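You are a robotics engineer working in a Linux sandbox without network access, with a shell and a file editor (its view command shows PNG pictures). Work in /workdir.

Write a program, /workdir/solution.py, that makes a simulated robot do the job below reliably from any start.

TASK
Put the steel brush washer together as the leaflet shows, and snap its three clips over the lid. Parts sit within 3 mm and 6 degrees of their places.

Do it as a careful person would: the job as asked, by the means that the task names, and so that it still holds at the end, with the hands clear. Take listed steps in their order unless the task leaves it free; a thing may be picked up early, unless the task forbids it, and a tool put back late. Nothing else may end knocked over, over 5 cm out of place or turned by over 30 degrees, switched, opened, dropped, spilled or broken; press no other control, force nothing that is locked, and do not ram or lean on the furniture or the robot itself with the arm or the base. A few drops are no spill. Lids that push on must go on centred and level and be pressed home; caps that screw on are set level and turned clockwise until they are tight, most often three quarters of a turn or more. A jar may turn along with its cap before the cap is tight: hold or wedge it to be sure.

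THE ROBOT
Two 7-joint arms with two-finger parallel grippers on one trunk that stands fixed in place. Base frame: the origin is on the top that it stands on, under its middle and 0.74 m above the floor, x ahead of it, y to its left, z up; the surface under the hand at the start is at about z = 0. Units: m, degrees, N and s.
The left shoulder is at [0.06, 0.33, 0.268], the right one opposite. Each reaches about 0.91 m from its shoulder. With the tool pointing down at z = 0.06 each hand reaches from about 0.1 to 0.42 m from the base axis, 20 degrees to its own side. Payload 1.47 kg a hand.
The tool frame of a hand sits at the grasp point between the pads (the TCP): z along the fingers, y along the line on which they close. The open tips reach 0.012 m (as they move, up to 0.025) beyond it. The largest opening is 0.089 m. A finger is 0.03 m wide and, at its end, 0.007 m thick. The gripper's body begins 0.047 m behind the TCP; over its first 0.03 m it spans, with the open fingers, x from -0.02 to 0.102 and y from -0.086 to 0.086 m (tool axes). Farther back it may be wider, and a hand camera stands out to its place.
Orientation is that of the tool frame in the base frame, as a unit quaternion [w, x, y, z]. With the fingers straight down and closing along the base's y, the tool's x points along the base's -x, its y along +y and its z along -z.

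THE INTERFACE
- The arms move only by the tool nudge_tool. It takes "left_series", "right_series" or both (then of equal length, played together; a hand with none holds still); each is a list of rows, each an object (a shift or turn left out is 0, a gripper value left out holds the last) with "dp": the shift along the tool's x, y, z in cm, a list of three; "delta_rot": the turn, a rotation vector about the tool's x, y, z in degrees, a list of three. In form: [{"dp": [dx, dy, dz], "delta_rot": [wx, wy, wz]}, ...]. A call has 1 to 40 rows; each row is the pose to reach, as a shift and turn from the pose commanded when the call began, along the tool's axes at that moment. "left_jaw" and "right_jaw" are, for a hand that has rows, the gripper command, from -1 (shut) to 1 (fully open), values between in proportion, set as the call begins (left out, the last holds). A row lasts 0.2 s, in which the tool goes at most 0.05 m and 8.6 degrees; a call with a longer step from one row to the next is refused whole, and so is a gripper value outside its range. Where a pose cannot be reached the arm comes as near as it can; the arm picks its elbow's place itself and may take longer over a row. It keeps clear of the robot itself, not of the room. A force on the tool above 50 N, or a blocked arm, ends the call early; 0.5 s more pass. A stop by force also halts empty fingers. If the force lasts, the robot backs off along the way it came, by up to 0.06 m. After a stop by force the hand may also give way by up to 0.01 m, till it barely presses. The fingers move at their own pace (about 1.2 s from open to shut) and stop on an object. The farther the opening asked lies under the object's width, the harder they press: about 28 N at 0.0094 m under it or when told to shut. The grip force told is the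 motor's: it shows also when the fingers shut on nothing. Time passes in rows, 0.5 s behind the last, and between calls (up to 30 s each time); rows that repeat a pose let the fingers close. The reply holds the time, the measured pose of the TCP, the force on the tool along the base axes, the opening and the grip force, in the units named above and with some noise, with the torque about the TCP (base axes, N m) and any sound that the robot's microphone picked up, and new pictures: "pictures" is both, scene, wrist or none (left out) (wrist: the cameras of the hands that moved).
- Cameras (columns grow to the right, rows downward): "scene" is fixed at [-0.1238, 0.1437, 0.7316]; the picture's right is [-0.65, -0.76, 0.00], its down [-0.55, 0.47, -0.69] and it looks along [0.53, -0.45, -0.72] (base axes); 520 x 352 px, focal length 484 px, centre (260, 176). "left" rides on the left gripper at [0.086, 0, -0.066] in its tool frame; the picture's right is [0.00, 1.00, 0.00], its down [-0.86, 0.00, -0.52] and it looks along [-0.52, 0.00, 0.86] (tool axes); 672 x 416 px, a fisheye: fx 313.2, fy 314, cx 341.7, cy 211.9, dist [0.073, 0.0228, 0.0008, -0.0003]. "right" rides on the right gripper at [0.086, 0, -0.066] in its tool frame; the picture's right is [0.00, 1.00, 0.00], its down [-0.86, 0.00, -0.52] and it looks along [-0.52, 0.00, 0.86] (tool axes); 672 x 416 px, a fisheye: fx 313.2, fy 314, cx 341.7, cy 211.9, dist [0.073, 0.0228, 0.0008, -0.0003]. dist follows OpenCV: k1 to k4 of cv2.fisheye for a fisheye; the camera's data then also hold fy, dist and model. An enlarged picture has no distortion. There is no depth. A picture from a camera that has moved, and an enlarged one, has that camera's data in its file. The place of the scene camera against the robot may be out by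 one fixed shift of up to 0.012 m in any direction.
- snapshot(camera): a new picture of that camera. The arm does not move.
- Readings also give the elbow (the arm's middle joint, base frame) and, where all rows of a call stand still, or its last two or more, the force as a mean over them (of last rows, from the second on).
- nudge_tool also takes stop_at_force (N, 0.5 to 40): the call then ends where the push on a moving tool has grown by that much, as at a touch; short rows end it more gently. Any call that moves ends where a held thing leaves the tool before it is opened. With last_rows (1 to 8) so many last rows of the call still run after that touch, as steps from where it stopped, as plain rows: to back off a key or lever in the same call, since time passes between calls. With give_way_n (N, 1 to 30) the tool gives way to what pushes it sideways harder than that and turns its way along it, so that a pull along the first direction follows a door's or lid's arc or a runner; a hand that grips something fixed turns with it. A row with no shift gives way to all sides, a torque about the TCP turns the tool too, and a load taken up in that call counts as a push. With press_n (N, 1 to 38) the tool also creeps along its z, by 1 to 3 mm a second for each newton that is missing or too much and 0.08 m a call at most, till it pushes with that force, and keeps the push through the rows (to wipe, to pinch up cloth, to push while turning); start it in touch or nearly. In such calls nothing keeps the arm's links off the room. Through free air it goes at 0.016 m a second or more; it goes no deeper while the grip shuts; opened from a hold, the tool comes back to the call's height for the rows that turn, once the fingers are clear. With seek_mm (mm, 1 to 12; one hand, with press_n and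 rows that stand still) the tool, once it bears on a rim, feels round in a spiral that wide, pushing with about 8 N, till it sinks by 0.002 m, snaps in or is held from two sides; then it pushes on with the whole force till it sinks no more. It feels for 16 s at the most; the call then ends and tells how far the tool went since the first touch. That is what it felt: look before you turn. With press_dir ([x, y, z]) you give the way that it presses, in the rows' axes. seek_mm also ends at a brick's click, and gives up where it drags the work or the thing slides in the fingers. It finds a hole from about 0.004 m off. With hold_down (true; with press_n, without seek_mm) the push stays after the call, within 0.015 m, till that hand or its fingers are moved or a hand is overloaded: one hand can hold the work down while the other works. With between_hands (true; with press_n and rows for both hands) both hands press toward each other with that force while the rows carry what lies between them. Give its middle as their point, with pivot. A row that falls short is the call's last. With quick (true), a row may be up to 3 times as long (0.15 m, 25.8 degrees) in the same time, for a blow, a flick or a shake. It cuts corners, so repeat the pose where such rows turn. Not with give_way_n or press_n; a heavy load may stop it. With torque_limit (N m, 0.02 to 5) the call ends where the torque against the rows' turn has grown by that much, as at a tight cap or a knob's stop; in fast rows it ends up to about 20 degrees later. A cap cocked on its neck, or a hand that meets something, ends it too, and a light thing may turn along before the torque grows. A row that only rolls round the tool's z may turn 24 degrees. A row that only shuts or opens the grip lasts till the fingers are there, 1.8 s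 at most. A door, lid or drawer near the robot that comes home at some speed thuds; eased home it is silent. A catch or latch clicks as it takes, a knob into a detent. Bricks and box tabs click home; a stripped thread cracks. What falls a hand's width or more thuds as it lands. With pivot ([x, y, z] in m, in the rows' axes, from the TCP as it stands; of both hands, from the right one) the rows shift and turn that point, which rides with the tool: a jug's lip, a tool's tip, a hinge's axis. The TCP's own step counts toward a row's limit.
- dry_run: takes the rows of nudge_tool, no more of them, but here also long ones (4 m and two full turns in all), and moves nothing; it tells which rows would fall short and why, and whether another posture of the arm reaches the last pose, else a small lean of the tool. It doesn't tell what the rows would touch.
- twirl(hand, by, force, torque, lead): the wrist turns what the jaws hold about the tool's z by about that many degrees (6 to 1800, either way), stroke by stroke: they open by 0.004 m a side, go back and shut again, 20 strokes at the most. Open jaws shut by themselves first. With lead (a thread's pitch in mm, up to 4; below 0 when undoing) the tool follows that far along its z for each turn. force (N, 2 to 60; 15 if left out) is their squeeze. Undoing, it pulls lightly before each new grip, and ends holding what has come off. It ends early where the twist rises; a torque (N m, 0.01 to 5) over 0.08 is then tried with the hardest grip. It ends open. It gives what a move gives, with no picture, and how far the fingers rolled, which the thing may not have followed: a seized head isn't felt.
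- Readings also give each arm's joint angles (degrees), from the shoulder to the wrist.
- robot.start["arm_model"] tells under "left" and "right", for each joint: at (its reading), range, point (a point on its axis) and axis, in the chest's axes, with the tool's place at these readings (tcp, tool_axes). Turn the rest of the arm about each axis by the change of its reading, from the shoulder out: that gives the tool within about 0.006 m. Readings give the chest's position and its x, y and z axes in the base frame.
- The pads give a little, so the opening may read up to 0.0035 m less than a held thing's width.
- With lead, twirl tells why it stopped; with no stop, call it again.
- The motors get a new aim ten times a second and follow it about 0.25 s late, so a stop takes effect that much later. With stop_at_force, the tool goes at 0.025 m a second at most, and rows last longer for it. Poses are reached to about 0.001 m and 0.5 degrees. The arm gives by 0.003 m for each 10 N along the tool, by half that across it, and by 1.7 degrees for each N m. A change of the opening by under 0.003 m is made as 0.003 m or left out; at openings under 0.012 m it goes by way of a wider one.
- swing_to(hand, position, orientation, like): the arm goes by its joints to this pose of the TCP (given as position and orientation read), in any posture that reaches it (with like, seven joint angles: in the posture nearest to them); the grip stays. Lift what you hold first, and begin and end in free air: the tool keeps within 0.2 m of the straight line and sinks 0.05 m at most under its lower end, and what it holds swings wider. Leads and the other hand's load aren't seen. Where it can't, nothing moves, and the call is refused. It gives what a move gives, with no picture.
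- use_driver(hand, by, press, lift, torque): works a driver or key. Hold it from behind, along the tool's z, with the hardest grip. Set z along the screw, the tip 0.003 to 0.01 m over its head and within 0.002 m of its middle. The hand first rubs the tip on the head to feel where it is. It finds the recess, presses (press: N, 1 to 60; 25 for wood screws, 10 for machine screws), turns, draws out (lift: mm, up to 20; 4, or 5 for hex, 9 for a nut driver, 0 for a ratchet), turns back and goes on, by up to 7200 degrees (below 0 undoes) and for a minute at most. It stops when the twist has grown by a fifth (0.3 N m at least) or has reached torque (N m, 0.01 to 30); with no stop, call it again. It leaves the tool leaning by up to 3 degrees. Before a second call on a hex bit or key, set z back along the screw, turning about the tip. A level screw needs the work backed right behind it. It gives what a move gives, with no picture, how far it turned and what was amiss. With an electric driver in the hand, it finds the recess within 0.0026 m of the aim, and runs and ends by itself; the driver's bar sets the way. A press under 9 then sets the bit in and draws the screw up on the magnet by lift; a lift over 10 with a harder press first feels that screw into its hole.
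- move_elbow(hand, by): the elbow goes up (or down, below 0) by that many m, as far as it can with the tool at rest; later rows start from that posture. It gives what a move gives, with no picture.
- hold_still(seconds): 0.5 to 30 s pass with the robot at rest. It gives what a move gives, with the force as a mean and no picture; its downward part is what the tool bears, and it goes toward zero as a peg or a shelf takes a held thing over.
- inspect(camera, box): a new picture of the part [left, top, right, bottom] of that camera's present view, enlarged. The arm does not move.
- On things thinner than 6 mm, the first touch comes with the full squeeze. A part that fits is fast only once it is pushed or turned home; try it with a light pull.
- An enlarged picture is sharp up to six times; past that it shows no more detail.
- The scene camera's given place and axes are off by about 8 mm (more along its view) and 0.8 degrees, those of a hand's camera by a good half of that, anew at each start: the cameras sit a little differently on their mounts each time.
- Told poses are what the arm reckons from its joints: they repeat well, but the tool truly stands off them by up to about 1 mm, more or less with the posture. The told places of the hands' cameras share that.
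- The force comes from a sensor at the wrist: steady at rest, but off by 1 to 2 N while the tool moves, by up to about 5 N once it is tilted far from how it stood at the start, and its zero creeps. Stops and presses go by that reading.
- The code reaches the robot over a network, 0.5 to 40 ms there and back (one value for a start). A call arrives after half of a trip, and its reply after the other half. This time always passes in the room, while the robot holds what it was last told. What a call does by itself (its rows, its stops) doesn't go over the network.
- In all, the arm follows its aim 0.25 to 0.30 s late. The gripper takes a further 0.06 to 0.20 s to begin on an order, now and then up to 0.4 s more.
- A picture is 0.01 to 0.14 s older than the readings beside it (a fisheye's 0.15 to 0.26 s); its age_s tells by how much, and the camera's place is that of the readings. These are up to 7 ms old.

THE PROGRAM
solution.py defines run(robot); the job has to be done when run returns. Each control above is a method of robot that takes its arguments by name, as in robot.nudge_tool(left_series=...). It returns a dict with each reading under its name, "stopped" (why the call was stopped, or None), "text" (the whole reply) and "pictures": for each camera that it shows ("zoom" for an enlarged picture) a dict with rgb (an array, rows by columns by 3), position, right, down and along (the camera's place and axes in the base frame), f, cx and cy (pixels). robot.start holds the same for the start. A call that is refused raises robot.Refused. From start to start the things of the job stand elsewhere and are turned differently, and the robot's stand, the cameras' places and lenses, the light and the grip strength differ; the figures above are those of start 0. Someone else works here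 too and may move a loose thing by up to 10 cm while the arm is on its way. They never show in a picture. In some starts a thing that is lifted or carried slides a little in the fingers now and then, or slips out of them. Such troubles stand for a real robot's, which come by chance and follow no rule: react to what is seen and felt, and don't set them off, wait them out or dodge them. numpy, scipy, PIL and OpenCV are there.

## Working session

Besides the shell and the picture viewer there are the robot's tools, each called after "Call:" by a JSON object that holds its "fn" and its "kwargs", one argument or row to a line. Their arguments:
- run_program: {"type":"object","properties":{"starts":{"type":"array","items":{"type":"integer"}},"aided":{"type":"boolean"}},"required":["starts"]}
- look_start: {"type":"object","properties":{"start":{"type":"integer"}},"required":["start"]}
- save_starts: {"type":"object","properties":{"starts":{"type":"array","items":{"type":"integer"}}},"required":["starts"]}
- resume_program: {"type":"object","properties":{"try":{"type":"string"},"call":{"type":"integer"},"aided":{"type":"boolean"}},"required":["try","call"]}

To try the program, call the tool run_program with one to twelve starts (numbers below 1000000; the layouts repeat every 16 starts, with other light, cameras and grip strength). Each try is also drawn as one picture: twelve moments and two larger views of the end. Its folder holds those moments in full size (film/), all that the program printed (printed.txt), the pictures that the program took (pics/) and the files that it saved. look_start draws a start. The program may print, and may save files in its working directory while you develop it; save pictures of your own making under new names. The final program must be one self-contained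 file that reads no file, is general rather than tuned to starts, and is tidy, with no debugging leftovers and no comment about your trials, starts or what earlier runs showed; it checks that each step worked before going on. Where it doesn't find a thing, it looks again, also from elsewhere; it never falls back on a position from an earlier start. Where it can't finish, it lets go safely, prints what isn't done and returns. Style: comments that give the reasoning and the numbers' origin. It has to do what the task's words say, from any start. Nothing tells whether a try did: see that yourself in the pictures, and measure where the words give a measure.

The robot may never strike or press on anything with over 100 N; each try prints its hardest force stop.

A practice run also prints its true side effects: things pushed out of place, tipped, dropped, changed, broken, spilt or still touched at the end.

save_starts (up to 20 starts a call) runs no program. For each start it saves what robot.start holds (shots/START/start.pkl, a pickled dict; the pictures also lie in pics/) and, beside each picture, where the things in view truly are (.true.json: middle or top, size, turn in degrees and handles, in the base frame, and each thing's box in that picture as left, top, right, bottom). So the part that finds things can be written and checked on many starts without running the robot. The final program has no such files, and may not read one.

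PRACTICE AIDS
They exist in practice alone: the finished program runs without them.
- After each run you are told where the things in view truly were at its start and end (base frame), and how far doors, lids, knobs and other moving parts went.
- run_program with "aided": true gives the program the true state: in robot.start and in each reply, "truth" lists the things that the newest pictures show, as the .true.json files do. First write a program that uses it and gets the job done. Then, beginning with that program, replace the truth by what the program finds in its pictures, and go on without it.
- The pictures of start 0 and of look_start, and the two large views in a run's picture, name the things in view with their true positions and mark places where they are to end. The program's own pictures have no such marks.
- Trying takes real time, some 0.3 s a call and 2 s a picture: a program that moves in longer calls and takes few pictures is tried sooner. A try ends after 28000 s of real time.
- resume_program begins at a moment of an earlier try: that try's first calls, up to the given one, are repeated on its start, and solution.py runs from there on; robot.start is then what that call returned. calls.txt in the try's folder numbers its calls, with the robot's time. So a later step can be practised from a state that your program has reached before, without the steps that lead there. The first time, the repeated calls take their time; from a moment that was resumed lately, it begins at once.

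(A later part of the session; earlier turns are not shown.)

```bash
cd /workdir && cat src/e_arm.py
```

```text
# ------------------------------------------------------------------ moving

FULL_OPENING = 0.0888
CAMERA_PLACE = np.array([0.086, 0.0, -0.066])   # in the tool frame
# Out of the way, each arm stands up in the plane of its own column, hand over the cards' height.
REST = {'right': np.array([90.0, -5, -90, 70, 0, 110, 120]),
        'left': np.array([-10.0, -25, 0, 105, 0, 100, -150])}


def resting(side):
    return ball_centres(side, REST[side][None])[0]


class Arm:
    """One arm with its readings. Moves start from the measured pose, so no error adds up."""

    def __init__(self, robot, side):
        self.robot, self.side = robot, side
        self.mount = None                       # the camera's offset from its told place
        self.load, self.grip = None, None       # the part in the fingers, and its pose in the tool frame
        self.loose = 0.012                      # the opening that frees the fingers from their present work
        self.lens = robot.start['pictures'][side]
        self.read(robot.start)
        # The camera's told axes in the tool frame.
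        self.camera_axes = self.R.T @ np.column_stack([self.lens[k] for k in ('right', 'down', 'along')])

    def read(self, reply):
        w, x, y, z = reply[f'{self.side}_orientation']
        self.R = Rotation.from_quat([x, y, z, w]).as_matrix()
        self.p = np.array(reply[f'{self.side}_position'])
        self.q = np.array(reply[f'{self.side}_joint angles'])
        self.force = np.array(reply[f'{self.side}_contact_force'])
        self.moment = np.array(reply[f'{self.side}_moment'])
        self.opening = reply[f'{self.side}_grip_width']
        return reply

    @property
    def pose(self):
        return self.p, self.R

    def balls(self):
        return ball_centres(self.side, self.q[None])[0]

    def series(self, poses):
        return [{'dp': (100 * self.R.T @ (p - self.p)).tolist(),
                 'delta_rot': np.degrees(rotvec(self.R.T @ R)).tolist()} for p, R in poses]

    def steps(self, poses, pace):
        """The way through the poses, cut into rows of at most pace and 6 degrees."""
        rows = [self.pose]
        for pose in poses:
            length = max(np.linalg.norm(pose[0] - rows[-1][0]) / pace,
                         np.degrees(np.linalg.norm(rotvec(rows[-1][1].T @ pose[1]))) / 6)
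            rows += between(rows[-1], pose, int(length) + 1)
        return rows[1:]

    def move(self, *poses, pace=0.025, touch=None):
        """Go through the poses. With touch, go slowly, stop at that force and tell if it did."""
        rows = self.steps(poses, pace)
        rows += [rows[-1]] * 2                  # the arm lags its aim by more than a row
        options = {} if touch is None else {'stop_at_force': touch}
        for k in range(0, len(rows), 40):
            reply = self.read(self.robot.nudge_tool(
                **{f'{self.side}_series': self.series(rows[k:k + 40])}, **options))
            if reply['stopped']:
                if self.load and 'left the tool' in reply['stopped']:
                    fallen, self.load = self.load, None
                    raise Lost(fallen.shape, 'has slipped from the fingers')
                if touch is None:
                    raise Stuck(reply['stopped'])
                return True
        if np.linalg.norm(self.p - poses[-1][0]) > 0.012:
            raise Stuck(f'the {self.side} arm fell short')
        return False

    def reach(self, pose):
        """Go to a nearby pose and take out the millimetre or so by which the arm misses it."""
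        for _ in range(4):
            if (np.linalg.norm(self.p - pose[0]) < 0.3 * MM
                    and np.linalg.norm(rotvec(self.R.T @ pose[1])) < np.radians(0.3)):
                break
            self.move(pose, pace=0.015)

    def shift(self, by, **options):
        return self.move((self.p + by, self.R), **options)

    def jaws(self, opening):
        """Set the opening; the rows outlast the fingers' travel, 1.2 s over all, and their delay."""
        rows = 3 + int(7 * abs(opening - self.opening) / FULL_OPENING)
        self.read(self.robot.nudge_tool(**{f'{self.side}_series': [{'dp': [0, 0, 0]}] * rows,
                                           f'{self.side}_jaw': 2 * opening / FULL_OPENING - 1}))

    def can_follow(self, poses):
        """Ask the robot, which knows its own shape best, whether rows would reach the poses."""
        reply = self.robot.dry_run(**{f'{self.side}_series': self.series(poses)})
        return 'every row is in reach' in reply['text']

    def swing(self, goal):
        """Go to a posture, in hops so short that the robot's own way stays near the straight one.

        Tells if the arm kept to that way, as the robot may choose another posture for a pose.
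        """
        hops = 1 + int(np.abs(goal - self.q).max() / 40)
        for q in np.linspace(self.q, goal, hops + 1)[1:]:
            (p,), (R,) = tool_poses(link_frames(self.side, q[None]))
            x, y, z, w = Rotation.from_matrix(R).as_quat().tolist()
            try:
                reply = self.read(self.robot.swing_to(hand=self.side, position=p.tolist(),
                                                      orientation=[w, x, y, z], like=q.tolist()))
            except self.robot.Refused as refusal:
                raise Stuck(f'swing refused: {refusal}') from None
            if reply['stopped']:
                raise Stuck(reply['stopped'])
            if np.linalg.norm(self.balls() - ball_centres(self.side, q[None])[0], axis=1).max() > 0.08:
                return False
        return True

    def view(self, point=None, radius=None):
        """A picture from the hand; given a point, an enlargement of what lies within radius of it."""
        if point is None:
            return View(self.robot.snapshot(camera=self.side)['pictures'][self.side], self)
        told = dict(self.lens, position=self.p + self.R @ CAMERA_PLACE)
        told['right'], told['down'], told['along'] = (self.R @ self.camera_axes).T
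        whole = View(told, self)
        centre, half = whole.project(point), radius * whole.scale(point)
        size = np.array(whole.rgb.shape[1::-1])
        box = np.r_[np.clip(centre - half, 0, size - 40), np.clip(centre + half, 40, size)]
        return View(self.robot.inspect(camera=self.side, box=[int(v) for v in box])['pictures']['zoom'], self)
```

```bash
cd /workdir && sed -n 1,330p src/f_job.py
```

```text
# ------------------------------------------------------------------ the ways to do each step

RIM = 0.067             # the top of the pot, and of the ring in it
CARRY = 0.083           # a carried part's foot passes over everything on the table
LOOK = 0.15             # the TCP's height for a look, which takes in the pot with its open clips
# The share of its outline that a thing must show. From above, other round things give up to 0.58.
# From the side, steel on grey and black on black show less, but then only bare table could be mistaken for it.
# A toppled steel part mirrors the table and shows the least.
SEEN, GLIMPSED, FAINT = 0.62, 0.42, 0.28
TOUCH = 4               # twice the force sensor's error in motion
REACH = tip_reach(0.02)


@dataclass
class Part:
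    shape: Shape
    seat: float         # the height of its foot in the pot
    tips: float         # the height of the fingertips over its foot
    loose: float        # the opening that lets it go
    tight: float        # the opening asked for to hold it
    lean: float         # how far the hand may lean
    waists: tuple       # the heights at which it can be taken across its whole width


# The basket and the ring fill the pot's bore, so the fingers spread inside them. The scrubber's knob
# ends inside the basket, which fingers opened by more than 5 mm, or reaching deeper, would take along.
PARTS = [Part(BASKET, seat=0.0055, tips=0.034, loose=0.008, tight=0.030, lean=12, waists=(0.025, 0.038)),
         Part(SCRUBBER, seat=0.010, tips=0.037, loose=0.018, tight=0.003, lean=12, waists=(0.002,)),
         Part(RING, seat=0.060, tips=0.0015, loose=0.012, tight=0.034, lean=0, waists=(0.0035,)),
         Part(LID, seat=0.060, tips=0.015, loose=0.034, tight=0.003, lean=12, waists=(0.008,))]


def washer(parts):
    """The pot with these parts in it. They lie a little off its middle, so only the lid's rims are used."""
    bands = [POT.bands] + [part.shape.bands + np.array([0, 0, 1, 1]) * part.seat for part in parts]
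    rims = [part.shape.rims + [0, part.seat, 0] for part in parts if part.shape is LID]
    return Shape('pot', np.vstack(bands), rims[0] if rims else POT.rims, POT.under, 0.0)


def look_pose(point, R, cramped=False):
    """Where there is room, stand back, so that the camera is nearly over the point."""
    return np.r_[point[:2] - (0 if cramped else 0.045) * R[:2, 0], LOOK], R


def look_routes(point):
    return [Route([look_pose(point, attitude(heading, lean), lean > 0)], abs(lean) / 20)
            for heading in range(0, 360, 20) for lean in (0, 15, -15)]


def survey_routes(camera):
    """Lean back so that the camera looks straight down, with the fingers out at the picture's far side."""
    frames = [(attitude(heading, -20), abs(heading - 180) / 90) for heading in range(0, 360, 30)]
    return [Route([(camera - R @ CAMERA_PLACE, R)], cost) for R, cost in frames]


def circling_routes(point):
    """Three views, turned and at different heights, tell the camera's errors from a thing's place and tilt."""
    stops = ((0, 0.16, 0.04, 0.0), (70, 0.2, 0.03, 0.03), (140, 0.14, 0.05, -0.02))   # turn, height, back, aside
    return [Route([(np.r_[point[:2], height] - back * slant(heading + turn) + aside * slant(heading + turn + 90),
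                    attitude(heading + turn, lean)) for turn, height, back, aside in stops], abs(lean) / 20)
            for heading in range(0, 360, 20) for lean in (0, 12, -12)]


def grasp_pose(part, pose, R, over=0.0):
    return pose[0] + pose[1][:, 2] * (part.tips + over) - R[:, 2] * REACH, R


def lowest(shape, pose):
    return pose[0][2] - shape.depth(pose[1])


def raised(pose, by):
    return pose[0] + UP * by, pose[1]


def seating_poses(part, pot, R):
    held = grasp_pose(part, (pot, LEVEL), R)
    return [raised(held, CARRY), raised(held, part.seat), raised(held, CARRY), look_pose(pot, R)]


def carry_routes(room, side, part, pose, pot):
    """Look, take, lift, carry on an arc round the arm's own column, seat, and look again."""
    base = SHOULDER[side] * [1, 1, 0]
    start, end = (pose[0] - base) * [1, 1, 0], pot - base
    routes = []
    for heading, lean, extra in itertools.product(range(0, 360, 20), {0, part.lean, -part.lean}, (0, -60, 60)):
        swept = bearing(end) - bearing(start)
        frames = [attitude(heading + (swept + extra) * s, lean) for s in (0, 0.3, 0.65, 1)]
        over, grasp = (grasp_pose(part, pose, uprighting(pose[1]).T @ frames[0], by) for by in (0.03, 0))
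        lifted, seating = raised(grasp, CARRY - lowest(part.shape, pose)), seating_poses(part, pot, frames[3])
        # Closer to the column than 0.22 m, the arm would have to fold more than it can.
        via = [(base + UP * lifted[0][2] + slant(bearing(start) + swept * s)
                * max(0.22, np.linalg.norm(start) * (1 - s) + np.linalg.norm(end) * s), R)
               for s, R in zip((0.3, 0.65), frames[1:3])]
        cramped = max(1 - room.finger_gap(grasp, 0.034) / 0.01, 0)
        routes.append(Route([look_pose(pose[0], frames[0], lean > 0), over, grasp, lifted, *via, *seating],
                            abs(lean) / 20 + abs(extra) / 200 + 3 * cramped))
    return routes


def righting_routes(room, part, pose, spots):
    """Take a toppled part across its width, turn it up by a stroke of the wrist, and set it down on a bare spot."""
    shape, axis = part.shape, pose[1][:, 2]
    width = 2 * shape.bands[:, 1].max()
    fingers = finger_boxes(width).reshape(-1, 3)
    # Leaning toward its camera, the hand comes near the table sooner than the other way.
    leans, routes = {0: (0, 15, 30), 180: (0, 20, 40, 55)}, []
    starts = [(spin, lean) for spin in leans for lean in leans[spin]]
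    for waist, aside, (spin, lean) in itertools.product(part.waists, range(-180, 180, 20), starts):
        heading = bearing(axis) + aside
        level = attitude(heading, lean, spin)
        if abs(level[:, 1] @ axis) > 0.6:
            continue
        # The jaws close square to the part's axis, and the tips reach 6 mm past it.
        y = unit(level[:, 1] - axis * (level[:, 1] @ axis))
        x = unit(np.cross(y, level[:, 2]))
        R = np.column_stack([x, y, np.cross(x, y)])
        grasp = pose[0] + axis * waist + R[:, 2] * (0.006 - tip_reach(width)), R
        over, grip = (grasp[0] - R[:, 2] * 0.05, R), compose(inverse(grasp), pose)
        gap = min(room.finger_gap(over, width + 0.01), room.finger_gap(grasp, width + 0.01),
                  grasp[0][2] + np.min(fingers @ R[2]))
        for end, turn, spot in itertools.product(leans[180 - spin], (0, -50, 50), spots) if gap > 1 * MM else ():
            frame = attitude(heading + turn, -end, spin)
            held = compose((np.zeros(3), frame), grip)
            down = np.r_[(spot - held[0])[:2], -min(lowest(shape, held), np.min(fingers @ frame[2]))], frame
            # Let go at under 20 degrees, every part settles upright. Else it takes the better chance, or a second stroke.
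            left = max(tilt(held[1]) - 20, 0)
            if left < max(tilt(pose[1]) - 60, 1):
                routes.append(Route([raised(over, 0.08), over, grasp, raised(grasp, CARRY - lowest(shape, pose)),
                                     raised(down, CARRY), down, raised(down, 0.11)],
                                    left / 20 + (lean + end + abs(turn) / 3) / 90 + 2 * max(1 - gap / 0.006, 0), (waist,)))
    return sorted(routes, key=lambda route: route.cost)[:400]


def clip_grasp(pot, heading, angle, spin, lean):
    """The pads on both sides of the clip's end, reaching 8 mm past it.

    They are set outward, and more so as the clip nears the pot, to keep off its rim and lugs.
    """
    corner = on_clip(pot, heading, np.array(angle), *CORNER)
    outward = 0.010 - 0.006 * angle / CLIP_OPEN
    return corner + outward * slant(heading, lean + 90) + (REACH - 0.008) * slant(heading, lean), attitude(heading, lean, spin)


def turn_about_hinge(pose, pot, heading, angle):
    """A pose that rides along as the clip is turned toward shut by the angle."""
    hinge = pot + HINGE_RADIUS * slant(heading) + HINGE_HEIGHT * UP
    turn = turned(-np.radians(angle) * slant(heading + 90))
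    return hinge + turn @ (pose[0] - hinge), turn @ pose[1]


def clip_routes(pot, heading, angle):
    """Look, take the clip, and turn it for as long as the hand can lean with it."""
    # The last turn aims 3 degrees into the catch, where the clip slides between the pads.
    left = angle - 4
    routes = []
    for spin, middle, most in itertools.product((0, 180), (0, -8, 8, -16, 16, -25), (40, 24)):
        sweep = left / np.ceil(left / most)
        grasp = clip_grasp(pot, heading, angle, spin, middle + sweep / 2)
        end = turn_about_hinge(grasp, pot, heading, sweep)
        look = look_pose(pot, attitude(heading, middle, spin))
        routes.append(Route([look, raised(grasp, 0.045), grasp, turn_about_hinge(grasp, pot, heading, sweep / 2),
                             end, raised(end, 0.04), look], abs(middle) / 25 + (40 - most) / 30, (spin, middle, sweep)))
    return routes


# Where the tips of the shut fingers bear (radius, height). The pusher's tips reach 5 mm under the tab
# of a clip at its catch, so that the tab lodges under the bar on the finger's back and cannot ride up.
PUSHER, BACKER = (0.0487, 0.0687), (0.0332, 0.0625)
STAND_OFF = 0.012


def paddle_pose(pot, heading, spot, stand_off, spin, lean, sideways):
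    """The back of the shut fingers turned to the pot, leaning so that the two hands clear each other."""
    R = attitude(heading, lean, spin, sideways)
    tip = pot + (spot[0] + stand_off) * slant(heading) + spot[1] * UP + 0.007 * slant(heading, lean + 90)
    return tip - R[:, 2] * tip_reach(0), R


def paddle_routes(pot, heading, spot):
    """Swing to a place well back from the other hand, come in over the pot, go down beside it and push."""
    routes = []
    for *choice, back in itertools.product((90, -90), (15, 8, 25), (0, -10, 10), (0.02, 0.07, 0.12)):
        far, ready, pushed = (paddle_pose(pot, heading, spot, off, *choice) for off in (back, STAND_OFF, -0.006))
        routes.append(Route([raised(far, 0.09), raised(ready, 0.05), ready, pushed],
                            abs(choice[1] - 15) / 30 + abs(choice[2]) / 15, tuple(choice)))
    return routes


# ------------------------------------------------------------------ the job

OTHER = {'left': 'right', 'right': 'left'}
# Pairs of camera places from which the right hand sees all the table in reach.
SURVEYS = np.array([[(0.29, -0.39, 0.39), (0.29, -0.15, 0.39)],
                    [(0.34, -0.33, 0.42), (0.33, -0.06, 0.42)],
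                    [(0.33, -0.40, 0.33), (0.26, -0.08, 0.35)]])
NEARLY_SHUT, SHUT = 14, 3       # a clip's catch begins at 7 degrees


class Job:
    def __init__(self, robot):
        self.robot = robot
        self.arms = {side: Arm(robot, side) for side in SIDES}
        # Until they are seen, wall and card are taken to be as near as they can be to the arm and the work.
        self.room = Room(-0.49, np.array([0.45, 0.0]))
        self.place = {}             # where each thing was last seen, by name
        self.inside = []            # the parts that are in the pot
        self.clips = np.arange(3) * 120.0, np.full(3, float(CLIP_OPEN))
        self.chart = None           # the edges on the table at the last survey
        self.known_edges = None     # those of the first survey, without the parts that have been taken since
        self.begun = {}             # the first posture of the plan that each arm is following
        self.rng = np.random.default_rng(0)

    @property
    def pot(self):
        return self.place['pot'][0] * [1, 1, 0]

    # -------------------------------------------------------------- getting about

    def furnish(self):
        """Tell the planner what stands on the table, besides the part that is next."""
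        shapes = [washer(self.inside)] + [part.shape for part in PARTS[len(self.inside) + 1:]]
        self.room.things = [(*self.place[shape.name][0][:2], radius, top) for shape in shapes
                            if shape.name in self.place for _, radius, _, top in shape.bands]
        if 'pot' in self.place and len(self.inside) < len(PARTS):
            self.room.things += [(*(self.pot + radius * slant(heading))[:2], 0.011, 0.046)
                                 for heading in self.clips[0] for radius in (0.045, 0.06)]

    def go(self, arm, posture):
        other = self.arms[OTHER[arm.side]].balls()
        for _ in range(3):
            if np.abs(arm.q - posture).max() < 8 or all(
                    arm.swing(q) for q in swing_path(self.room, arm.side, arm.q, posture, other, self.rng)):
                return
        raise Stuck(f'the {arm.side} arm does not take the posture')

    def park(self, side):
        if np.abs(self.arms[side].q - REST[side]).max() > 15:
            self.go(self.arms[side], REST[side])

    def begin(self, plan):
        """Bring the arm to the start of a plan, and tell if the robot can follow the rest."""
        arm, self.begun[plan.side] = self.arms[plan.side], plan.joints[0]
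        self.go(arm, plan.joints[0])
        arm.move(plan.route.poses[0])
        return len(plan.route.poses) == 1 or arm.can_follow(plan.route.poses[1:])

    def shun(self):
        """Make later plans differ from those that were under way."""
        self.room.shunned += self.begun.items()
        self.begun = {}

    def visit(self, routes, sides=SIDES):
        """Begin the best of the routes, which may depend on the side; gives the arm and the route."""
        self.furnish()
        self.begun, found = {}, []
        for side in sides:
            offered = routes(side) if callable(routes) else routes
            feasible = plans(self.room, side, offered, self.arms[side].q, resting(OTHER[side]))
            best = {id(plan.route): plan for plan in feasible[::-1]}
            found += sorted(best.values(), key=lambda plan: plan.cost)[:4]
        for plan in sorted(found, key=lambda plan: plan.cost):
            try:
                self.park(OTHER[plan.side])
                if self.begin(plan):
                    return self.arms[plan.side], plan.route
            except Stuck as trouble:
                print(f'Trying another way: {trouble}')
            self.shun()
        raise Unreachable('no arm can get there')

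    # -------------------------------------------------------------- finding things

    def survey(self, cameras):
        views = [self.visit(survey_routes(camera), ['right'])[0].view() for camera in cameras]
        # An edge worth the name steps by 15 grey levels; the table's own grain gives 3 to 8.
        (_, wall, _), step = straight_edge(views[:1], grid([0.27], np.arange(-0.9, -0.42, 0.002), [-1, 0, 1]), 0.2)
        if step > 15:
            self.room.wall = wall
        lines = grid(np.arange(0.42, 0.6, 0.002), np.arange(-0.5, -0.1, 0.05), np.arange(82, 99))
        (x, y, heading), step = straight_edge(views, lines, 0.2)
        if step > 15:
            slope = 1 / np.tan(np.radians(heading))
            self.room.card = np.array([x - slope * y, slope])
        self.chart = edge_chart(views)
        return views

    def open_table(self, shape):
        """The places where the thing can be: short of wall and card, clear of the arm's foot and of other things."""
        x, y, _ = np.moveaxis(TABLE, -1, 0)
        free = (y > self.room.wall) & (x < self.room.card[0] + self.room.card[1] * y - 0.01)
        for name, pose in self.place.items():
            free &= (name == shape.name) | (distance_to(pose[0]) > 0.045)
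        return free & (distance_to(SHOULDER['right']) > 0.09)

    def leads(self, shape, views, tried):
        """Where to look closely: where something new lies, on the pot, and where it seems to stand."""
        free = self.open_table(shape)
        # A part's outline, spread over 3 cm, gives 0.1 or more, and the pictures' grain up to 0.03.
        new = peaks(free * gaussian_filter(np.maximum(self.chart - self.known_edges, 0), 6), 0.05)
        upright = peaks(sightings(shape, views, free), 0.25)
        for point in upright if shape.name == 'pot' else new + upright[:1] + [self.pot] + upright[1:]:
            if all(np.linalg.norm(point - earlier) > 0.02 for earlier in tried):
                tried.append(point)
                yield point

    def examine(self, shape, point):
        """The pose of the thing near a point, and the share of its outline that shows."""
        if shape.name == 'pot':
            self.place['pot'] = point, LEVEL
            self.look_at_clips(self.visit(look_routes(point))[0])
            return self.place['pot'], 1
        # Within 9 cm of the pot's axis a part may lie on its rim or clips, elsewhere only on a tray.
        highest = 0.075 if np.linalg.norm((point - self.pot)[:2]) < 0.09 else 0.022
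        arm, route = self.visit(circling_routes(point))
        views = []
        for pose in route.poses:
            arm.move(pose)
            views.append(arm.view(np.r_[point[:2], highest * 0.7], 0.085))
        return recognise(shape, views, point, highest, [(washer(self.inside), self.place['pot'])])

    def locate(self, shape):
        """Search the table, from elsewhere if need be, and make sure with close looks."""
        # A part that slipped over the pot may have fallen into it.
        if shape.name != 'pot' and self.look_in_pot(self.visit(look_routes(self.pot))[0]):
            return
        tried = []
        for cameras in SURVEYS:
```

```bash
cd /workdir && sed -n '331,$p' src/f_job.py; cat dev.py build.sh x_slip.py
```

```text
            pose, share = None, FAINT
            for point in self.leads(shape, self.survey(cameras), tried):
                try:
                    pose, share = max((pose, share), self.examine(shape, point), key=lambda pair: pair[1])
                except Stuck as trouble:
                    print(f'Looking elsewhere: {trouble}')
                if share > SEEN:
                    break
            if pose:
                self.place[shape.name] = pose
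                return
        self.place.pop(shape.name, None)
        raise Stuck(f'the {shape.name} is nowhere to be seen')

    def look(self, arm, shape, view=None, others=(), least=SEEN):
        """Measure a thing on the table near its last place; gives the view."""
        guess = self.place[shape.name]
        # The pot stands level on the table. A part may lie on a tray, or lean on its edge.
        firm = shape.name == 'pot' and arm.mount is not None
        guess = (self.pot, LEVEL) if firm else guess
        view = view or arm.view(guess[0] + UP * shape.rims[0, 1] * 0.7, 0.09 if shape.name == 'pot' else 0.06)
        guess = search(shape, guess, view, 15 * MM, 2 * MM if firm else 14 * MM, others)
        pose, share = fit(shape, guess, [view], [10 * MM, 10 * MM, 1 * MM if firm else 10 * MM, 2], others)
        if share < least:
            raise Lost(shape)
        if firm:
            # What seems a tilt is the lid's or the camera's. It is the rim's place that matters.
            pose = pose[0] + (pose[1][:, 2] - UP) * shape.rims[0, 1], LEVEL
        self.place[shape.name] = pose
        return view

    def look_at_clips(self, arm):
        shape = washer(self.inside)
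        view = self.look(arm, shape)
        axis, self.clips = read_clips(view, shape, self.place['pot'][0], self.clips)
        self.place['pot'] = axis, LEVEL

    def calibrate(self, side):
        arm, route = self.visit(circling_routes(self.pot), [side])
        views = []
        for pose in route.poses:
            arm.move(pose)
            views.append(self.look(arm, POT))
        mount, pot, left = calibrate(views, self.pot)
        # The arm's own errors leave up to 0.3 mm; more means that the pot was moved meanwhile.
        if left > 0.6 * MM:
            raise Stuck('the views of the pot do not agree')
        arm.mount, self.place['pot'] = mount, (pot, LEVEL)
        self.clips = read_clips(views[0], POT, pot, self.clips)[1]

    def get_ready(self):
        for arm in self.arms.values():
            arm.jaws(0.012)
        views = self.survey(SURVEYS[0])
        # Later on, an edge may seem to lie 5 mm off.
        self.known_edges = maximum_filter(self.chart, 5)
        # The plainest things first, so that they are not taken for the grey basket.
        for shape in (RING, SCRUBBER, POT, LID, BASKET):
            for point in peaks(sightings(shape, views, self.open_table(shape)), 0.25)[:1]:
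                self.place[shape.name] = point, LEVEL

    # -------------------------------------------------------------- the parts

    def look_in_hand(self, arm, view):
        """Measure how the part sits in the fingers, where it may have slid or swung."""
        shape, held = arm.load.shape, compose(arm.pose, arm.grip)
        found = []
        for swing in (0, 7, -7, 14, -14, 24, -24):
            turn, pinch = turned(np.radians(swing) * arm.R[:, 1]), arm.p + arm.R[:, 2] * REACH
            guess = search(shape, (pinch + turn @ (held[0] - pinch), turn @ held[1]), view, 9 * MM, 9 * MM)
            pose, share = fit(shape, guess, [view], [5 * MM, 5 * MM, 5 * MM, 2])
            # Part of a circle fits at many tilts, so a swing needs clearly better evidence than none.
            found.append((share - 0.15 * (swing != 0), pose))
            if found[0][0] > SEEN:
                break
        share, pose = max(found, key=lambda pair: pair[0])
        if share < GLIMPSED:
            raise Lost(shape)
        arm.grip = compose(inverse(arm.pose), pose)
        return pose

    def take(self, arm, part, R):
        shape = part.shape
        arm.loose = 0.034 if part.tight < part.loose else part.loose
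        arm.jaws(arm.loose)
        others = [(washer(self.inside), self.place['pot'])]
        views = [self.look(arm, shape, others=others)]
        first = self.place[shape.name]
        # A second look from just over it shows that it is still there, and fixes its height.
        over = shape.bands[:, 3].max() - part.tips + 0.012
        arm.move(grasp_pose(part, first, R, over))
        views.append(self.look(arm, shape, others=others, least=GLIMPSED))
        if np.linalg.norm(self.place[shape.name][0] - first[0]) > 5 * MM:
            raise Stuck(f'the {shape.name} has moved')
        pose = self.place[shape.name] = fit(shape, first, views, [5 * MM, 5 * MM, 5 * MM, 2], others)[0]
        grasp = grasp_pose(part, pose, R)
        arm.reach(grasp_pose(part, pose, R, over - 0.007))
        if arm.move(grasp, pace=0.003, touch=TOUCH):
            if arm.p[2] > grasp[0][2] + 2.5 * MM:
                raise Lost(shape, 'is not as it seemed, for the fingers met something')
            arm.shift(UP * 1 * MM)
        arm.jaws(part.tight)
        arm.loose = part.loose
        arm.load, arm.grip = part, compose(inverse(arm.pose), pose)
        self.known_edges[distance_to(pose[0]) < 0.055] = 0
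        arm.shift(UP * (CARRY - lowest(shape, pose)), pace=0.015)
        self.look_in_hand(arm, arm.view(compose(arm.pose, arm.grip)[0] + UP * shape.rims[0, 1] * 0.7, 0.055))

    def holding_at(self, arm, foot):
        """The tool's pose that holds the part upright with its foot at this point."""
        return compose((foot, uprighting(arm.R @ arm.grip[1]) @ arm.R @ arm.grip[1]), inverse(arm.grip))

    def look_over_pot(self, arm):
        """Measure part and pot in one picture, so that the camera's and the arm's errors cancel."""
        shape = washer(self.inside)
        for _ in range(3):
            view = arm.view(self.pot + UP * (RIM + CARRY + arm.load.shape.rims[0, 1] - 0.03) / 2, 0.075)
            held = [(arm.load.shape, self.look_in_hand(arm, view))]
            try:
                return self.look(arm, shape, view, held, GLIMPSED)
            except Lost:
                # Someone has moved it: look about from higher up, and follow it if the arm can.
                arm.shift(UP * 0.08)
                leads = peaks(sightings(shape, [arm.view()], self.open_table(shape) & (distance_to(self.pot) < 0.13)), 0.25)
                if not leads:
                    raise
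                self.place['pot'] = leads[0], LEVEL
                self.follow_pot(arm)
        raise Lost(shape)

    def follow_pot(self, arm):
        self.furnish()
        routes = [Route([arm.pose, *seating_poses(arm.load, self.pot, about('z', turn) @ arm.R)], abs(turn) / 200)
                  for turn in range(-120, 121, 20)]
        for plan in plans(self.room, arm.side, routes, arm.q, self.arms[OTHER[arm.side]].balls(), stay=True)[:1]:
            return arm.move(plan.route.poses[1])
        raise Stuck('the pot has been moved out of this arm\'s way')

    def seat(self, arm, part):
        """Lower the part into the pot; the closest fit, the ring's, leaves 0.7 mm all round."""
        nudge = np.zeros(3)
        for _ in range(5):
            for _ in range(3):
                self.look_over_pot(arm)
                pot = self.place['pot'][0]
                over = self.holding_at(arm, pot + nudge + UP * CARRY)
                near = np.linalg.norm(over[0] - arm.p) < 3 * MM and tilt(arm.R @ arm.grip[1]) < 2
                arm.move(over)
                if near:
                    break
            arm.move(raised(over, RIM + 0.004 - CARRY), pace=0.005, touch=TOUCH)
            arm.reach(raised(over, RIM + 0.003 - CARRY))
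            # Slowly while it enters and lands, as the arm takes a quarter of a second to stop.
            before = arm.moment
            stages = [(RIM - 0.014, 0.0015), (part.seat + 0.005, 0.004), (part.seat - 0.003, 0.0015)]
            for height, pace in stages if part.seat < 0.05 else stages[2:]:
                if arm.move(raised(over, height - CARRY), pace=pace, touch=TOUCH):
                    break
            if compose(arm.pose, arm.grip)[0][2] < pot[2] + part.seat + 2.5 * MM:
                return
            # It stands on an edge. The torque about its axis tells on which side: move away from that.
            lever = np.cross(UP, arm.moment - before) / max(arm.force[2], 1) + arm.p - pot
            nudge -= 0.5 * MM * unit(lever * [1, 1, 0])
            arm.move(over, pace=0.01)
        raise Stuck(f'the {part.shape.name} does not go in')

    def release(self, arm):
        arm.jaws(arm.loose)
        arm.load = None
        arm.shift(UP * 0.025, pace=0.008)

    def look_in_pot(self, arm):
        """Tell if the next part is in the pot. It is done with once it sits well within the
        3 mm and 6 degrees that the task allows."""
        part, before = PARTS[len(self.inside)], washer(self.inside)
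        shape, view = part.shape, arm.view(self.pot + UP * 0.05, 0.06)
        for around in (before, washer(self.inside + [part])):
            try:
                self.look(arm, around, view)
                break
            except Lost:
                if around is not before:
                    raise Lost(before) from None
        pot = self.place['pot']
        others, seated = [(before, pot)], raised(pot, part.seat)
        guesses = [seated] + [search(shape, seated, view, within, deeper, others) for within, deeper in ((0, 0), (4 * MM, 6 * MM))]
        found = [fit(shape, guess, [view], [3 * MM, 3 * MM, 3 * MM, 3], others) for guess in guesses]
        # The pot's own circles pass for the part's at other heights, so those need to fit better.
        pose, share = found[np.argmax([found[0][1], found[1][1], found[2][1] - 0.1])]
        if share < SEEN:
            return False
        off = pose[0] - pot[0] - UP * part.seat
        self.place[shape.name] = pose
        if abs(off[2]) < 2.5 * MM and np.linalg.norm(off[:2]) < 2.8 * MM and tilt(pose[1]) < 4:
            self.inside.append(part)
            del self.place[shape.name]
        return True

    def set_upright(self, part):
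        shape, pose = part.shape, self.place[part.shape.name]
        # The best spots are near, and have no edges within 5 cm.
        clutter = gaussian_filter(self.chart, 10) + gaussian_filter(self.chart, 20) + 0.5 * distance_to(pose[0])
        spots = peaks(self.open_table(shape) * (distance_to(self.pot) > 0.11) / clutter, 0)
        arm, route = self.visit(lambda side: righting_routes(self.room, part, pose, spots))
        _, over, grasp, lifted, above, down, away = route.poses
        width = 2 * shape.bands[:, 1].max()
        arm.loose = width + 0.01
        arm.jaws(arm.loose)
        arm.move(over)
        if arm.move(grasp, pace=0.005, touch=TOUCH) and np.linalg.norm(arm.p - grasp[0]) > 5 * MM:
            arm.move(over)
            raise Lost(shape, 'is not as it seemed, for the fingers met something')
        arm.jaws(width - 0.006)
        arm.load, arm.grip = part, compose(inverse(arm.pose), pose)
        arm.move(lifted, above, raised(down, 0.02), pace=0.015)
        arm.move(down, pace=0.003, touch=TOUCH)
        self.release(arm)
        spot = compose(down, arm.grip)[0]
        arm.move(away)
        arm.jaws(0.012)
        self.place[shape.name], share = self.examine(shape, spot)
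        if share < SEEN:
            raise Lost(shape, 'does not stand yet')

    def put_in(self, part):
        for shape in (washer(self.inside), part.shape):
            if shape.name not in self.place:
                raise Lost(shape)
        pose = self.place[part.shape.name]
        if tilt(pose[1]) > 25:
            try:
                return self.set_upright(part)
            except Unreachable:
                if tilt(pose[1]) > 60:
                    raise
        arm, route = self.visit(lambda side: carry_routes(self.room, side, part, pose, self.pot))
        self.take(arm, part, route.poses[2][1])
        arm.move(*route.poses[4:7])
        self.seat(arm, part)
        self.release(arm)
        arm.move(raised(arm.pose, 0.02), look_pose(self.pot, arm.R))
        if not self.look_in_pot(arm):
            raise Lost(part.shape)

    # -------------------------------------------------------------- the clips

    def lift_clip(self, k):
        """Turn the clip up by one stroke of the wrist."""
        arm, route = self.visit(clip_routes(self.pot, self.clips[0][k], self.clips[1][k]))
        planned = np.array(self.clips)[:, k]
        self.look_at_clips(arm)
        heading, angle = np.array(self.clips)[:, k]
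        if np.abs(planned - [heading, angle]).max() > 10:
            return
        spin, middle, sweep = route.choice
        grasp = clip_grasp(self.pot, heading, angle, spin, middle + sweep / 2)
        arm.loose = 0.03
        arm.jaws(arm.loose)
        arm.move(raised(grasp, 0.045))
        if arm.move(grasp, pace=0.005, touch=TOUCH):
            raise Stuck('the fingers met something over a clip')
        arm.reach(grasp)
        arm.jaws(0.012)
        if abs(arm.opening - CLIP_WIDTH) > 2.5 * MM:
            raise Stuck('the clip is not between the fingers')
        start = arm.pose
        arm.move(*(turn_about_hinge(start, self.pot, heading, a) for a in np.linspace(0, sweep, 12)[1:]))
        # The pads give, so the clip lags by about a twentieth of the turn.
        self.clips[1][k] = max(angle - 0.95 * sweep, 7)
        arm.jaws(arm.loose)
        arm.move(raised(arm.pose, 0.04), look_pose(self.pot, route.poses[0][1]))
        self.look_at_clips(arm)

    def squeeze_plans(self, heading):
        """Pairs of plans for the hand at the clip and the hand across the pot, best first."""
        self.furnish()
        pairs = []
        for side in SIDES:
            pushing, backing = (plans(self.room, s, paddle_routes(self.pot, h, spot), self.arms[s].q)
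                                for s, h, spot in ((side, heading, PUSHER), (OTHER[side], heading + 180, BACKER)))
            if not backing:
                continue
            postures = np.array([plan.joints for plan in backing[:200]])
            for plan in pushing[:100]:
                cost, balls = plan.cost + np.array([b.cost for b in backing[:200]]), ball_centres(side, plan.joints)
                # The arms must clear each other beside the pot, and by a wide berth where they swing to.
                for k, floor in ((2, None), (0, TRAVEL_FLOOR)):
                    gap = self.room.clearance(OTHER[side], postures[:, k], balls[k], floor)
                    cost += np.where(gap > 0, 3 * np.maximum(1 - gap / AMPLE, 0) ** 2, np.inf)
                pairs.append((cost.min(), plan, backing[cost.argmin()]))
        pairs = sorted((pair for pair in pairs if np.isfinite(pair[0])), key=lambda pair: pair[0])
        return [pair[1:] for pair in pairs]

    def surround(self, heading):
        """Bring the hands to both sides of the pot; gives the pusher's plan and the backer's."""
        for attempt in range(6):
            self.begun = {}
            for pair in self.squeeze_plans(heading)[:1]:
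                # The arm that goes first must keep clear of the other one at rest.
                first, second = sorted(pair, reverse=attempt % 3 < 2, key=lambda plan: self.room.clearance(
                    plan.side, plan.joints[:1], resting(OTHER[plan.side]), TRAVEL_FLOOR))
                try:
                    self.park(second.side)
                    if self.begin(first) and self.begin(second):
                        return pair
                except Stuck as trouble:
                    print(f'Trying another way: {trouble}')
            self.shun()
        raise Stuck('the hands cannot get to both sides of the pot')

    def snap_clip(self, k):
        heading, planned = self.clips[0][k], self.pot
        pair = self.surround(heading)
        arms = [self.arms[plan.side] for plan in pair]
        for arm, plan in zip(arms, pair):
            arm.loose = 0
            arm.jaws(0)
            arm.move(plan.route.poses[1])
        # Each hand goes by its own look, as the two arms' errors differ.
        ready = []
        for arm, plan, turn, spot in zip(arms, pair, (0, 180), (PUSHER, BACKER)):
            self.look(arm, washer(self.inside), least=GLIMPSED)
            if np.linalg.norm(self.pot - planned) > 5 * MM:
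                raise Lost(washer(self.inside))
            ready.append(paddle_pose(self.pot, heading + turn, spot, STAND_OFF, *plan.route.choice))
        for arm, pose in zip(arms, ready):
            arm.move(raised(pose, 0.03))
            if arm.move(pose, pace=0.005, touch=TOUCH):
                raise Stuck('the fingers met something beside the pot')
            arm.reach(pose)
        if self.squeeze(arms, -slant(heading)):
            self.clips[1][k] = 0
        for arm, plan in zip(arms, pair):
            arm.move(raised(arm.pose, 0.05), plan.route.poses[0])

    def squeeze(self, arms, inward):
        """Move both hands in alike, so that the pot stays between them; tells if the catch clicked."""
        def both(step):
            rows = {f'{arm.side}_series': arm.series([(arm.p + way * inward * step * s, arm.R) for s in (0.5, 1, 1)])
                    for arm, way in zip(arms, (1, -1))}
            reply = self.robot.nudge_tool(**rows)
            for arm in arms:
                arm.read(reply)
            return reply

        # Once in touch, each arm yields by 0.7 mm a newton, and a catch takes up to 35 N.
        gone = 0.0
        for step in [STAND_OFF] + [0.002] * 20:
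            reply = both(step)
            gone += step
            push = max(abs(arm.force @ inward) for arm in arms)
            missed = gone > STAND_OFF + 0.01 and push < TOUCH
            if 'click' in reply['text'] or reply['stopped'] or push > 44 or missed:
                break
        both(-gone / 2)
        both(-gone / 2)
        return 'click' in reply['text']

    def close_clips(self):
        """Do the next thing that the clips need; tells if all are shut."""
        angles = self.clips[1]
        if angles.max() > NEARLY_SHUT:
            # Finish one clip before the next, which saves swinging round the pot.
            self.lift_clip(np.where(angles > NEARLY_SHUT, angles, np.inf).argmin())
        elif angles.max() > SHUT:
            self.snap_clip(angles.argmax())
            self.look_at_clips(self.visit(look_routes(self.pot))[0])

    # -------------------------------------------------------------- the whole

    def let_go(self):
        """Set down what a hand holds where it came from, and take the hands up out of the work."""
        for arm in self.arms.values():
            if arm.load:
                held, home = compose(arm.pose, arm.grip), self.place[arm.load.shape.name]
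                try:
                    arm.shift(UP * (CARRY - lowest(arm.load.shape, held)))
                    arm.shift((home[0] - held[0]) * [1, 1, 0])
                    arm.shift(-UP * CARRY, pace=0.003, touch=TOUCH)
                except Stuck as trouble:
                    print(f'While setting it down: {trouble}')
                self.release(arm)
            if arm.p[2] < LOOK - 0.005:
                arm.jaws(arm.loose)
                arm.shift(UP * (LOOK - arm.p[2]), pace=0.015)

    def next_step(self):
        """Do the next thing that is to be done; tells if there was any."""
        unset = [side for side in SIDES if self.arms[side].mount is None]
        if not self.place:
            self.get_ready()
        elif 'pot' not in self.place:
            raise Lost(washer(self.inside))
        elif unset:
            self.calibrate(unset[0])
        elif len(self.inside) < len(PARTS):
            self.put_in(PARTS[len(self.inside)])
            if len(self.inside) == len(PARTS):
                self.look_at_clips(self.visit(look_routes(self.pot))[0])
        elif self.clips[1].max() > SHUT:
            self.close_clips()
        else:
            return False
        return True

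    def work(self):
        setbacks, lost = 0, None
        # The job takes about 20 steps when all goes well.
        for _ in range(70):
            try:
                if lost:
                    shape, lost = lost, None
                    self.locate(shape)
                if not self.next_step():
                    return
            except Stuck as trouble:
                print(f'Setback: {trouble}')
                setbacks += 1
                lost = getattr(trouble, 'shape', None)
                if not lost:
                    self.shun()
                self.let_go()
                if setbacks > 14:
                    return


def run(robot):
    job = Job(robot)
    try:
        job.work()
        for side in SIDES:
            job.park(side)
    except Stuck as trouble:
        print(f'Stopped: {trouble}')
    left = [f'the {part.shape.name} is not in' for part in PARTS[len(job.inside):]]
    left += [f'a clip is open by {angle:.0f} degrees' for angle in job.clips[1] if angle > SHUT]
    print('Not done: ' + '; '.join(left) if left else 'Done: the washer is together and its three clips are shut.')


# ---- development harness (not part of the solution)
import pickle as _pk, time as _tm, traceback as _tb
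np.set_printoptions(precision=2, suppress=True, linewidth=200)
_T={};_V=[];_N=[0];_run=run;_JOB=[None]
_NM={'pot':'steel brush washer','basket':'sieve basket','scrubber':'blue scrubber','ring':'orange sealing ring','lid':'brush washer lid'}
def _foot(n):
    t=_T.get(_NM[n])
    if t is None: return None
    if n=='pot':
        a=np.radians(t['yaw']-90);return np.r_[np.array(t['centre'][:2])-.0043*np.array([np.cos(a),np.sin(a)]),t['foot_top_z'][0]]
    return np.r_[t['centre'][:2],t['foot_top_z'][0]]
_F=open('log.txt','w');_pr=print
def _log(*a): _pr('[%d]'%_N[0],*a,file=_F,flush=True)
def print(*a): _log(*a);_pr('[%d]'%_N[0],*[str(x)[:110] for x in a]) if 'another way' not in str(a[0]) else None
class _R:
    def __init__(s,r): s.r=r
    def __getattr__(s,k):
        f=getattr(s.r,k)
        if k in('start','Refused'): return f
        def g(**kw):
            _N[0]+=1
            try: o=f(**kw)
            except s.r.Refused as e:
                x=''
                if k=='swing_to':
                    A=_JOB[0].arms;sd=kw['hand'];d=cdist(ball_centres(sd,np.array([kw['like']]))[0],A[OTHER[sd]].balls())-BALL_RADIUS[:,None]-BALL_RADIUS;i=np.unravel_index(d.argmin(),d.shape)
                    x='%s from %s to %s other %s gap %.0f (%d-%d)'%(sd,A[sd].q.round(),np.round(kw['like']),A[OTHER[sd]].q.round(),d.min()*1e3,BALL_LINK[i[0]],BALL_LINK[i[1]])
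                _log('REFUSED',k,str(e)[:60],x);raise
            for x in o.get('truth',[]): _T[x['name']]=x
            if o.get('stopped'): _log('  stop:',o['stopped'][:150],*[(sd[0],np.array(o[sd+'_position'])*1e3,np.array(o[sd+'_contact_force'])) for sd in SIDES if sd+'_series' in kw or kw.get('hand')==sd])
            for l in o['text'].split('\n'):
                if 'heard' in l: _log('  ',l)
            if k=='dry_run' and 'every row is in reach' not in o['text']: _log('  dry:',o['text'][:300].replace('\n',' '))
            if 'left_series' in kw and 'right_series' in kw: _log('  both',*[np.array(o[sd+k2])*m for sd in SIDES for k2,m in(('_position',1e3),('_contact_force',1))]) if _VERB else None
            return o
        return g
_VERB=False
_view=Arm.view
def _v(s,*a):
    v=_view(s,*a);v.n=_N[0]
    _V.append(dict(n=_N[0],picture=dict(v.picture,rgb=cv2.imencode('.png',v.rgb)[1]),tool=v.tool,opening=v.opening,side=s.side,mount=s.mount,truth=dict(_T),fits=[]));v.rec=_V[-1]
    return v
Arm.view=_v
_fit=fit
def fit(shape,pose,views,spread,others=()):
    p,sh=_fit(shape,pose,views,spread,others);f=_foot(shape.name)
    views[0].rec['fits'].append((shape.name,shape.bands,shape.rims,p,sh))
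    import sys
    who=sys._getframe(1).f_code.co_name
    if who not in('calibrate','<listcomp>'): _log('  fit',who,shape.name,views[0].rec['side'][0],'%.2f'%sh,(p[0]*1e3).round(1),'tilt %.1f'%tilt(p[1]),'' if f is None else 'err %s tt %s'%(((p[0]-f if shape.name=='pot' else p[0]+p[1]@shape.middle-_T[_NM[shape.name]]['centre'])*1e3).round(1),_T[_NM[shape.name]].get('tilt')))
    return p,sh
_rc=read_clips
def read_clips(view,w,pot,known):
    ax,(h,a)=_rc(view,w,pot,known);tr=[]
    for x in h:
        c=[t for k,t in _T.items() if 'clip' in k and abs((bearing(np.array(t['pivot'])-pot)-x+180)%360-180)<30]
        tr.append(c[0]['now'] if c else None)
    view.rec['clips']=(pot,h,a,known[1].copy(),tr)
    _log('  clips h %.1f'%h[0],a,'exp',known[1],'true',tr,'lid off',((ax-pot)*1e3).round(1));return ax,(h,a)
_cal=calibrate
def calibrate(v,p):
    m,q,l=_cal(v,p);f=_foot('pot');_log('  calib',m[:3]*1e3,np.degrees(m[3:]),'left %.2f'%(l*1e3),'' if f is None else (q-f)*1e3);return m,q,l
def _wrap(n):
    f=getattr(Job,n)
    def g(s,*a,**k):
        _JOB[0]=s
        if n=='next_step' or n=='locate': _pk.dump(dict(chart=s.chart,known=s.known_edges,place=s.place,inside=len(s.inside),clips=s.clips,room=(s.room.wall,s.room.card),mounts={k:x.mount for k,x in s.arms.items()}),open('state_%d.pkl'%_N[0],'wb'))
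        if n=='next_step': return f(s)
        if n=='begin': p=a[0];_log(' plan',p.side,'cost %.2f gap %.0f'%(p.cost,p.gap*1e3),np.round(p.route.choice,0),p.joints[0].round().astype(int))
        else: _log(n,*[(x*1e3).round() if isinstance(x,np.ndarray) else getattr(getattr(x,'shape',x),'name',x) for x in a if not isinstance(x,(Arm,list))])
        return f(s,*a,**k)
    setattr(Job,n,g)
for _n in('next_step','begin','put_in','seat','lift_clip','snap_clip','locate','let_go','calibrate','follow_pot','set_upright','examine'):
    if hasattr(Job,_n): _wrap(_n)
_sw=Arm.swing
def _sw2(s,g):
    r=_sw(s,g)
    if not r: _log('OTHER POSTURE',s.side,s.q.round(),g.round())
    return r
Arm.swing=_sw2
_sq=Job.squeeze
def _s(s,arms,inward):
    global _VERB;_VERB=True
    try: return _sq(s,arms,inward)
    finally: _VERB=False
Job.squeeze=_s
_STATE=None
#STATE
if _STATE:
    _init=Job.__init__
    def _i(s,r):
        st=dict(r.hold_still(seconds=.5));st['pictures']={k:r.snapshot(camera=k)['pictures'][k] for k in SIDES};r.start=st
        _init(s,r);d=_pk.loads(_STATE);s.place=d['place'];s.chart=d.get('chart');s.known_edges=d.get('known');s.inside=PARTS[:d['inside']];s.clips=d['clips'];s.room.wall,s.room.card=d['room']
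        for k,m in d['mounts'].items(): s.arms[k].mount=m
    Job.__init__=_i
def run(robot):
    t0=_tm.process_time()
    for x in robot.start.get('truth',[]): _T[x['name']]=x
    try: _run(_R(robot))
    except Exception: _pr(_tb.format_exc());_log(_tb.format_exc())
    _log('cpu %.0f'%(_tm.process_time()-t0))
    _pk.dump(_V,open('views.pkl','wb'))
#!/bin/bash
# build.sh            -> clean solution
# build.sh dev [run call] -> with harness, optionally resuming with the state saved at that call
cd /workdir; cat src/[a-z]_*.py > solution.py
if [ "$1" = dev ]; then
python - "$2" "$3" <<'P'
import sys
d=open('dev.py').read()
if sys.argv[1]: d=d.replace('#STATE','_STATE=%r;_N[0]=%s'%(open(f'runs/{sys.argv[1]}/state_{sys.argv[2]}.pkl','rb').read(),sys.argv[2]))
open('solution.py','a').write(d)
P
fi
[ -n "$EXP" ] && cat $EXP >> solution.py
python -c "import ast;ast.parse(open('solution.py').read())"; python -m pyflakes solution.py 2>/dev/null | head; wc -l solution.py

_dropped=set();_seat=Job.seat;_SEED=0;_WHICH=('basket','scrubber','ring','lid')
def _seat2(s,arm,part):
    n=part.shape.name
    if n in _dropped or n not in _WHICH: return _seat(s,arm,part)
    _dropped.add(n)
    rng=np.random.default_rng(_SEED+int(abs(_foot('pot')[0]*1e3)+abs(_foot('pot')[1]*1e4))+len(n)*7+ord(n[0]))
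    here=arm.pose
    for _ in range(8):
        d=rng.uniform(.015,.055);way=slant(rng.uniform(0,360));lean=rng.uniform(25,45) if n=='scrubber' else 0
        pose=here[0]+way*d+UP*lean/3000,turned(np.radians(lean)*here[1][:,1])@here[1]
        if plans(s.room,arm.side,[Route([here,pose,raised(pose,.04)])],arm.q,s.arms[OTHER[arm.side]].balls(),stay=True): arm.move(pose);break
    arm.load=None
    arm.jaws(part.loose if part.loose<part.tight else .034)
    arm.shift(UP*.04);arm.jaws(.012);arm.loose=.012
    raise Lost(part.shape,'was dropped on purpose, %.0f mm off'%(d*1e3))
Job.seat=_seat2
_ns=Job.next_step
Job.next_step=lambda s: len(s.inside)<4 and _ns(s)
```

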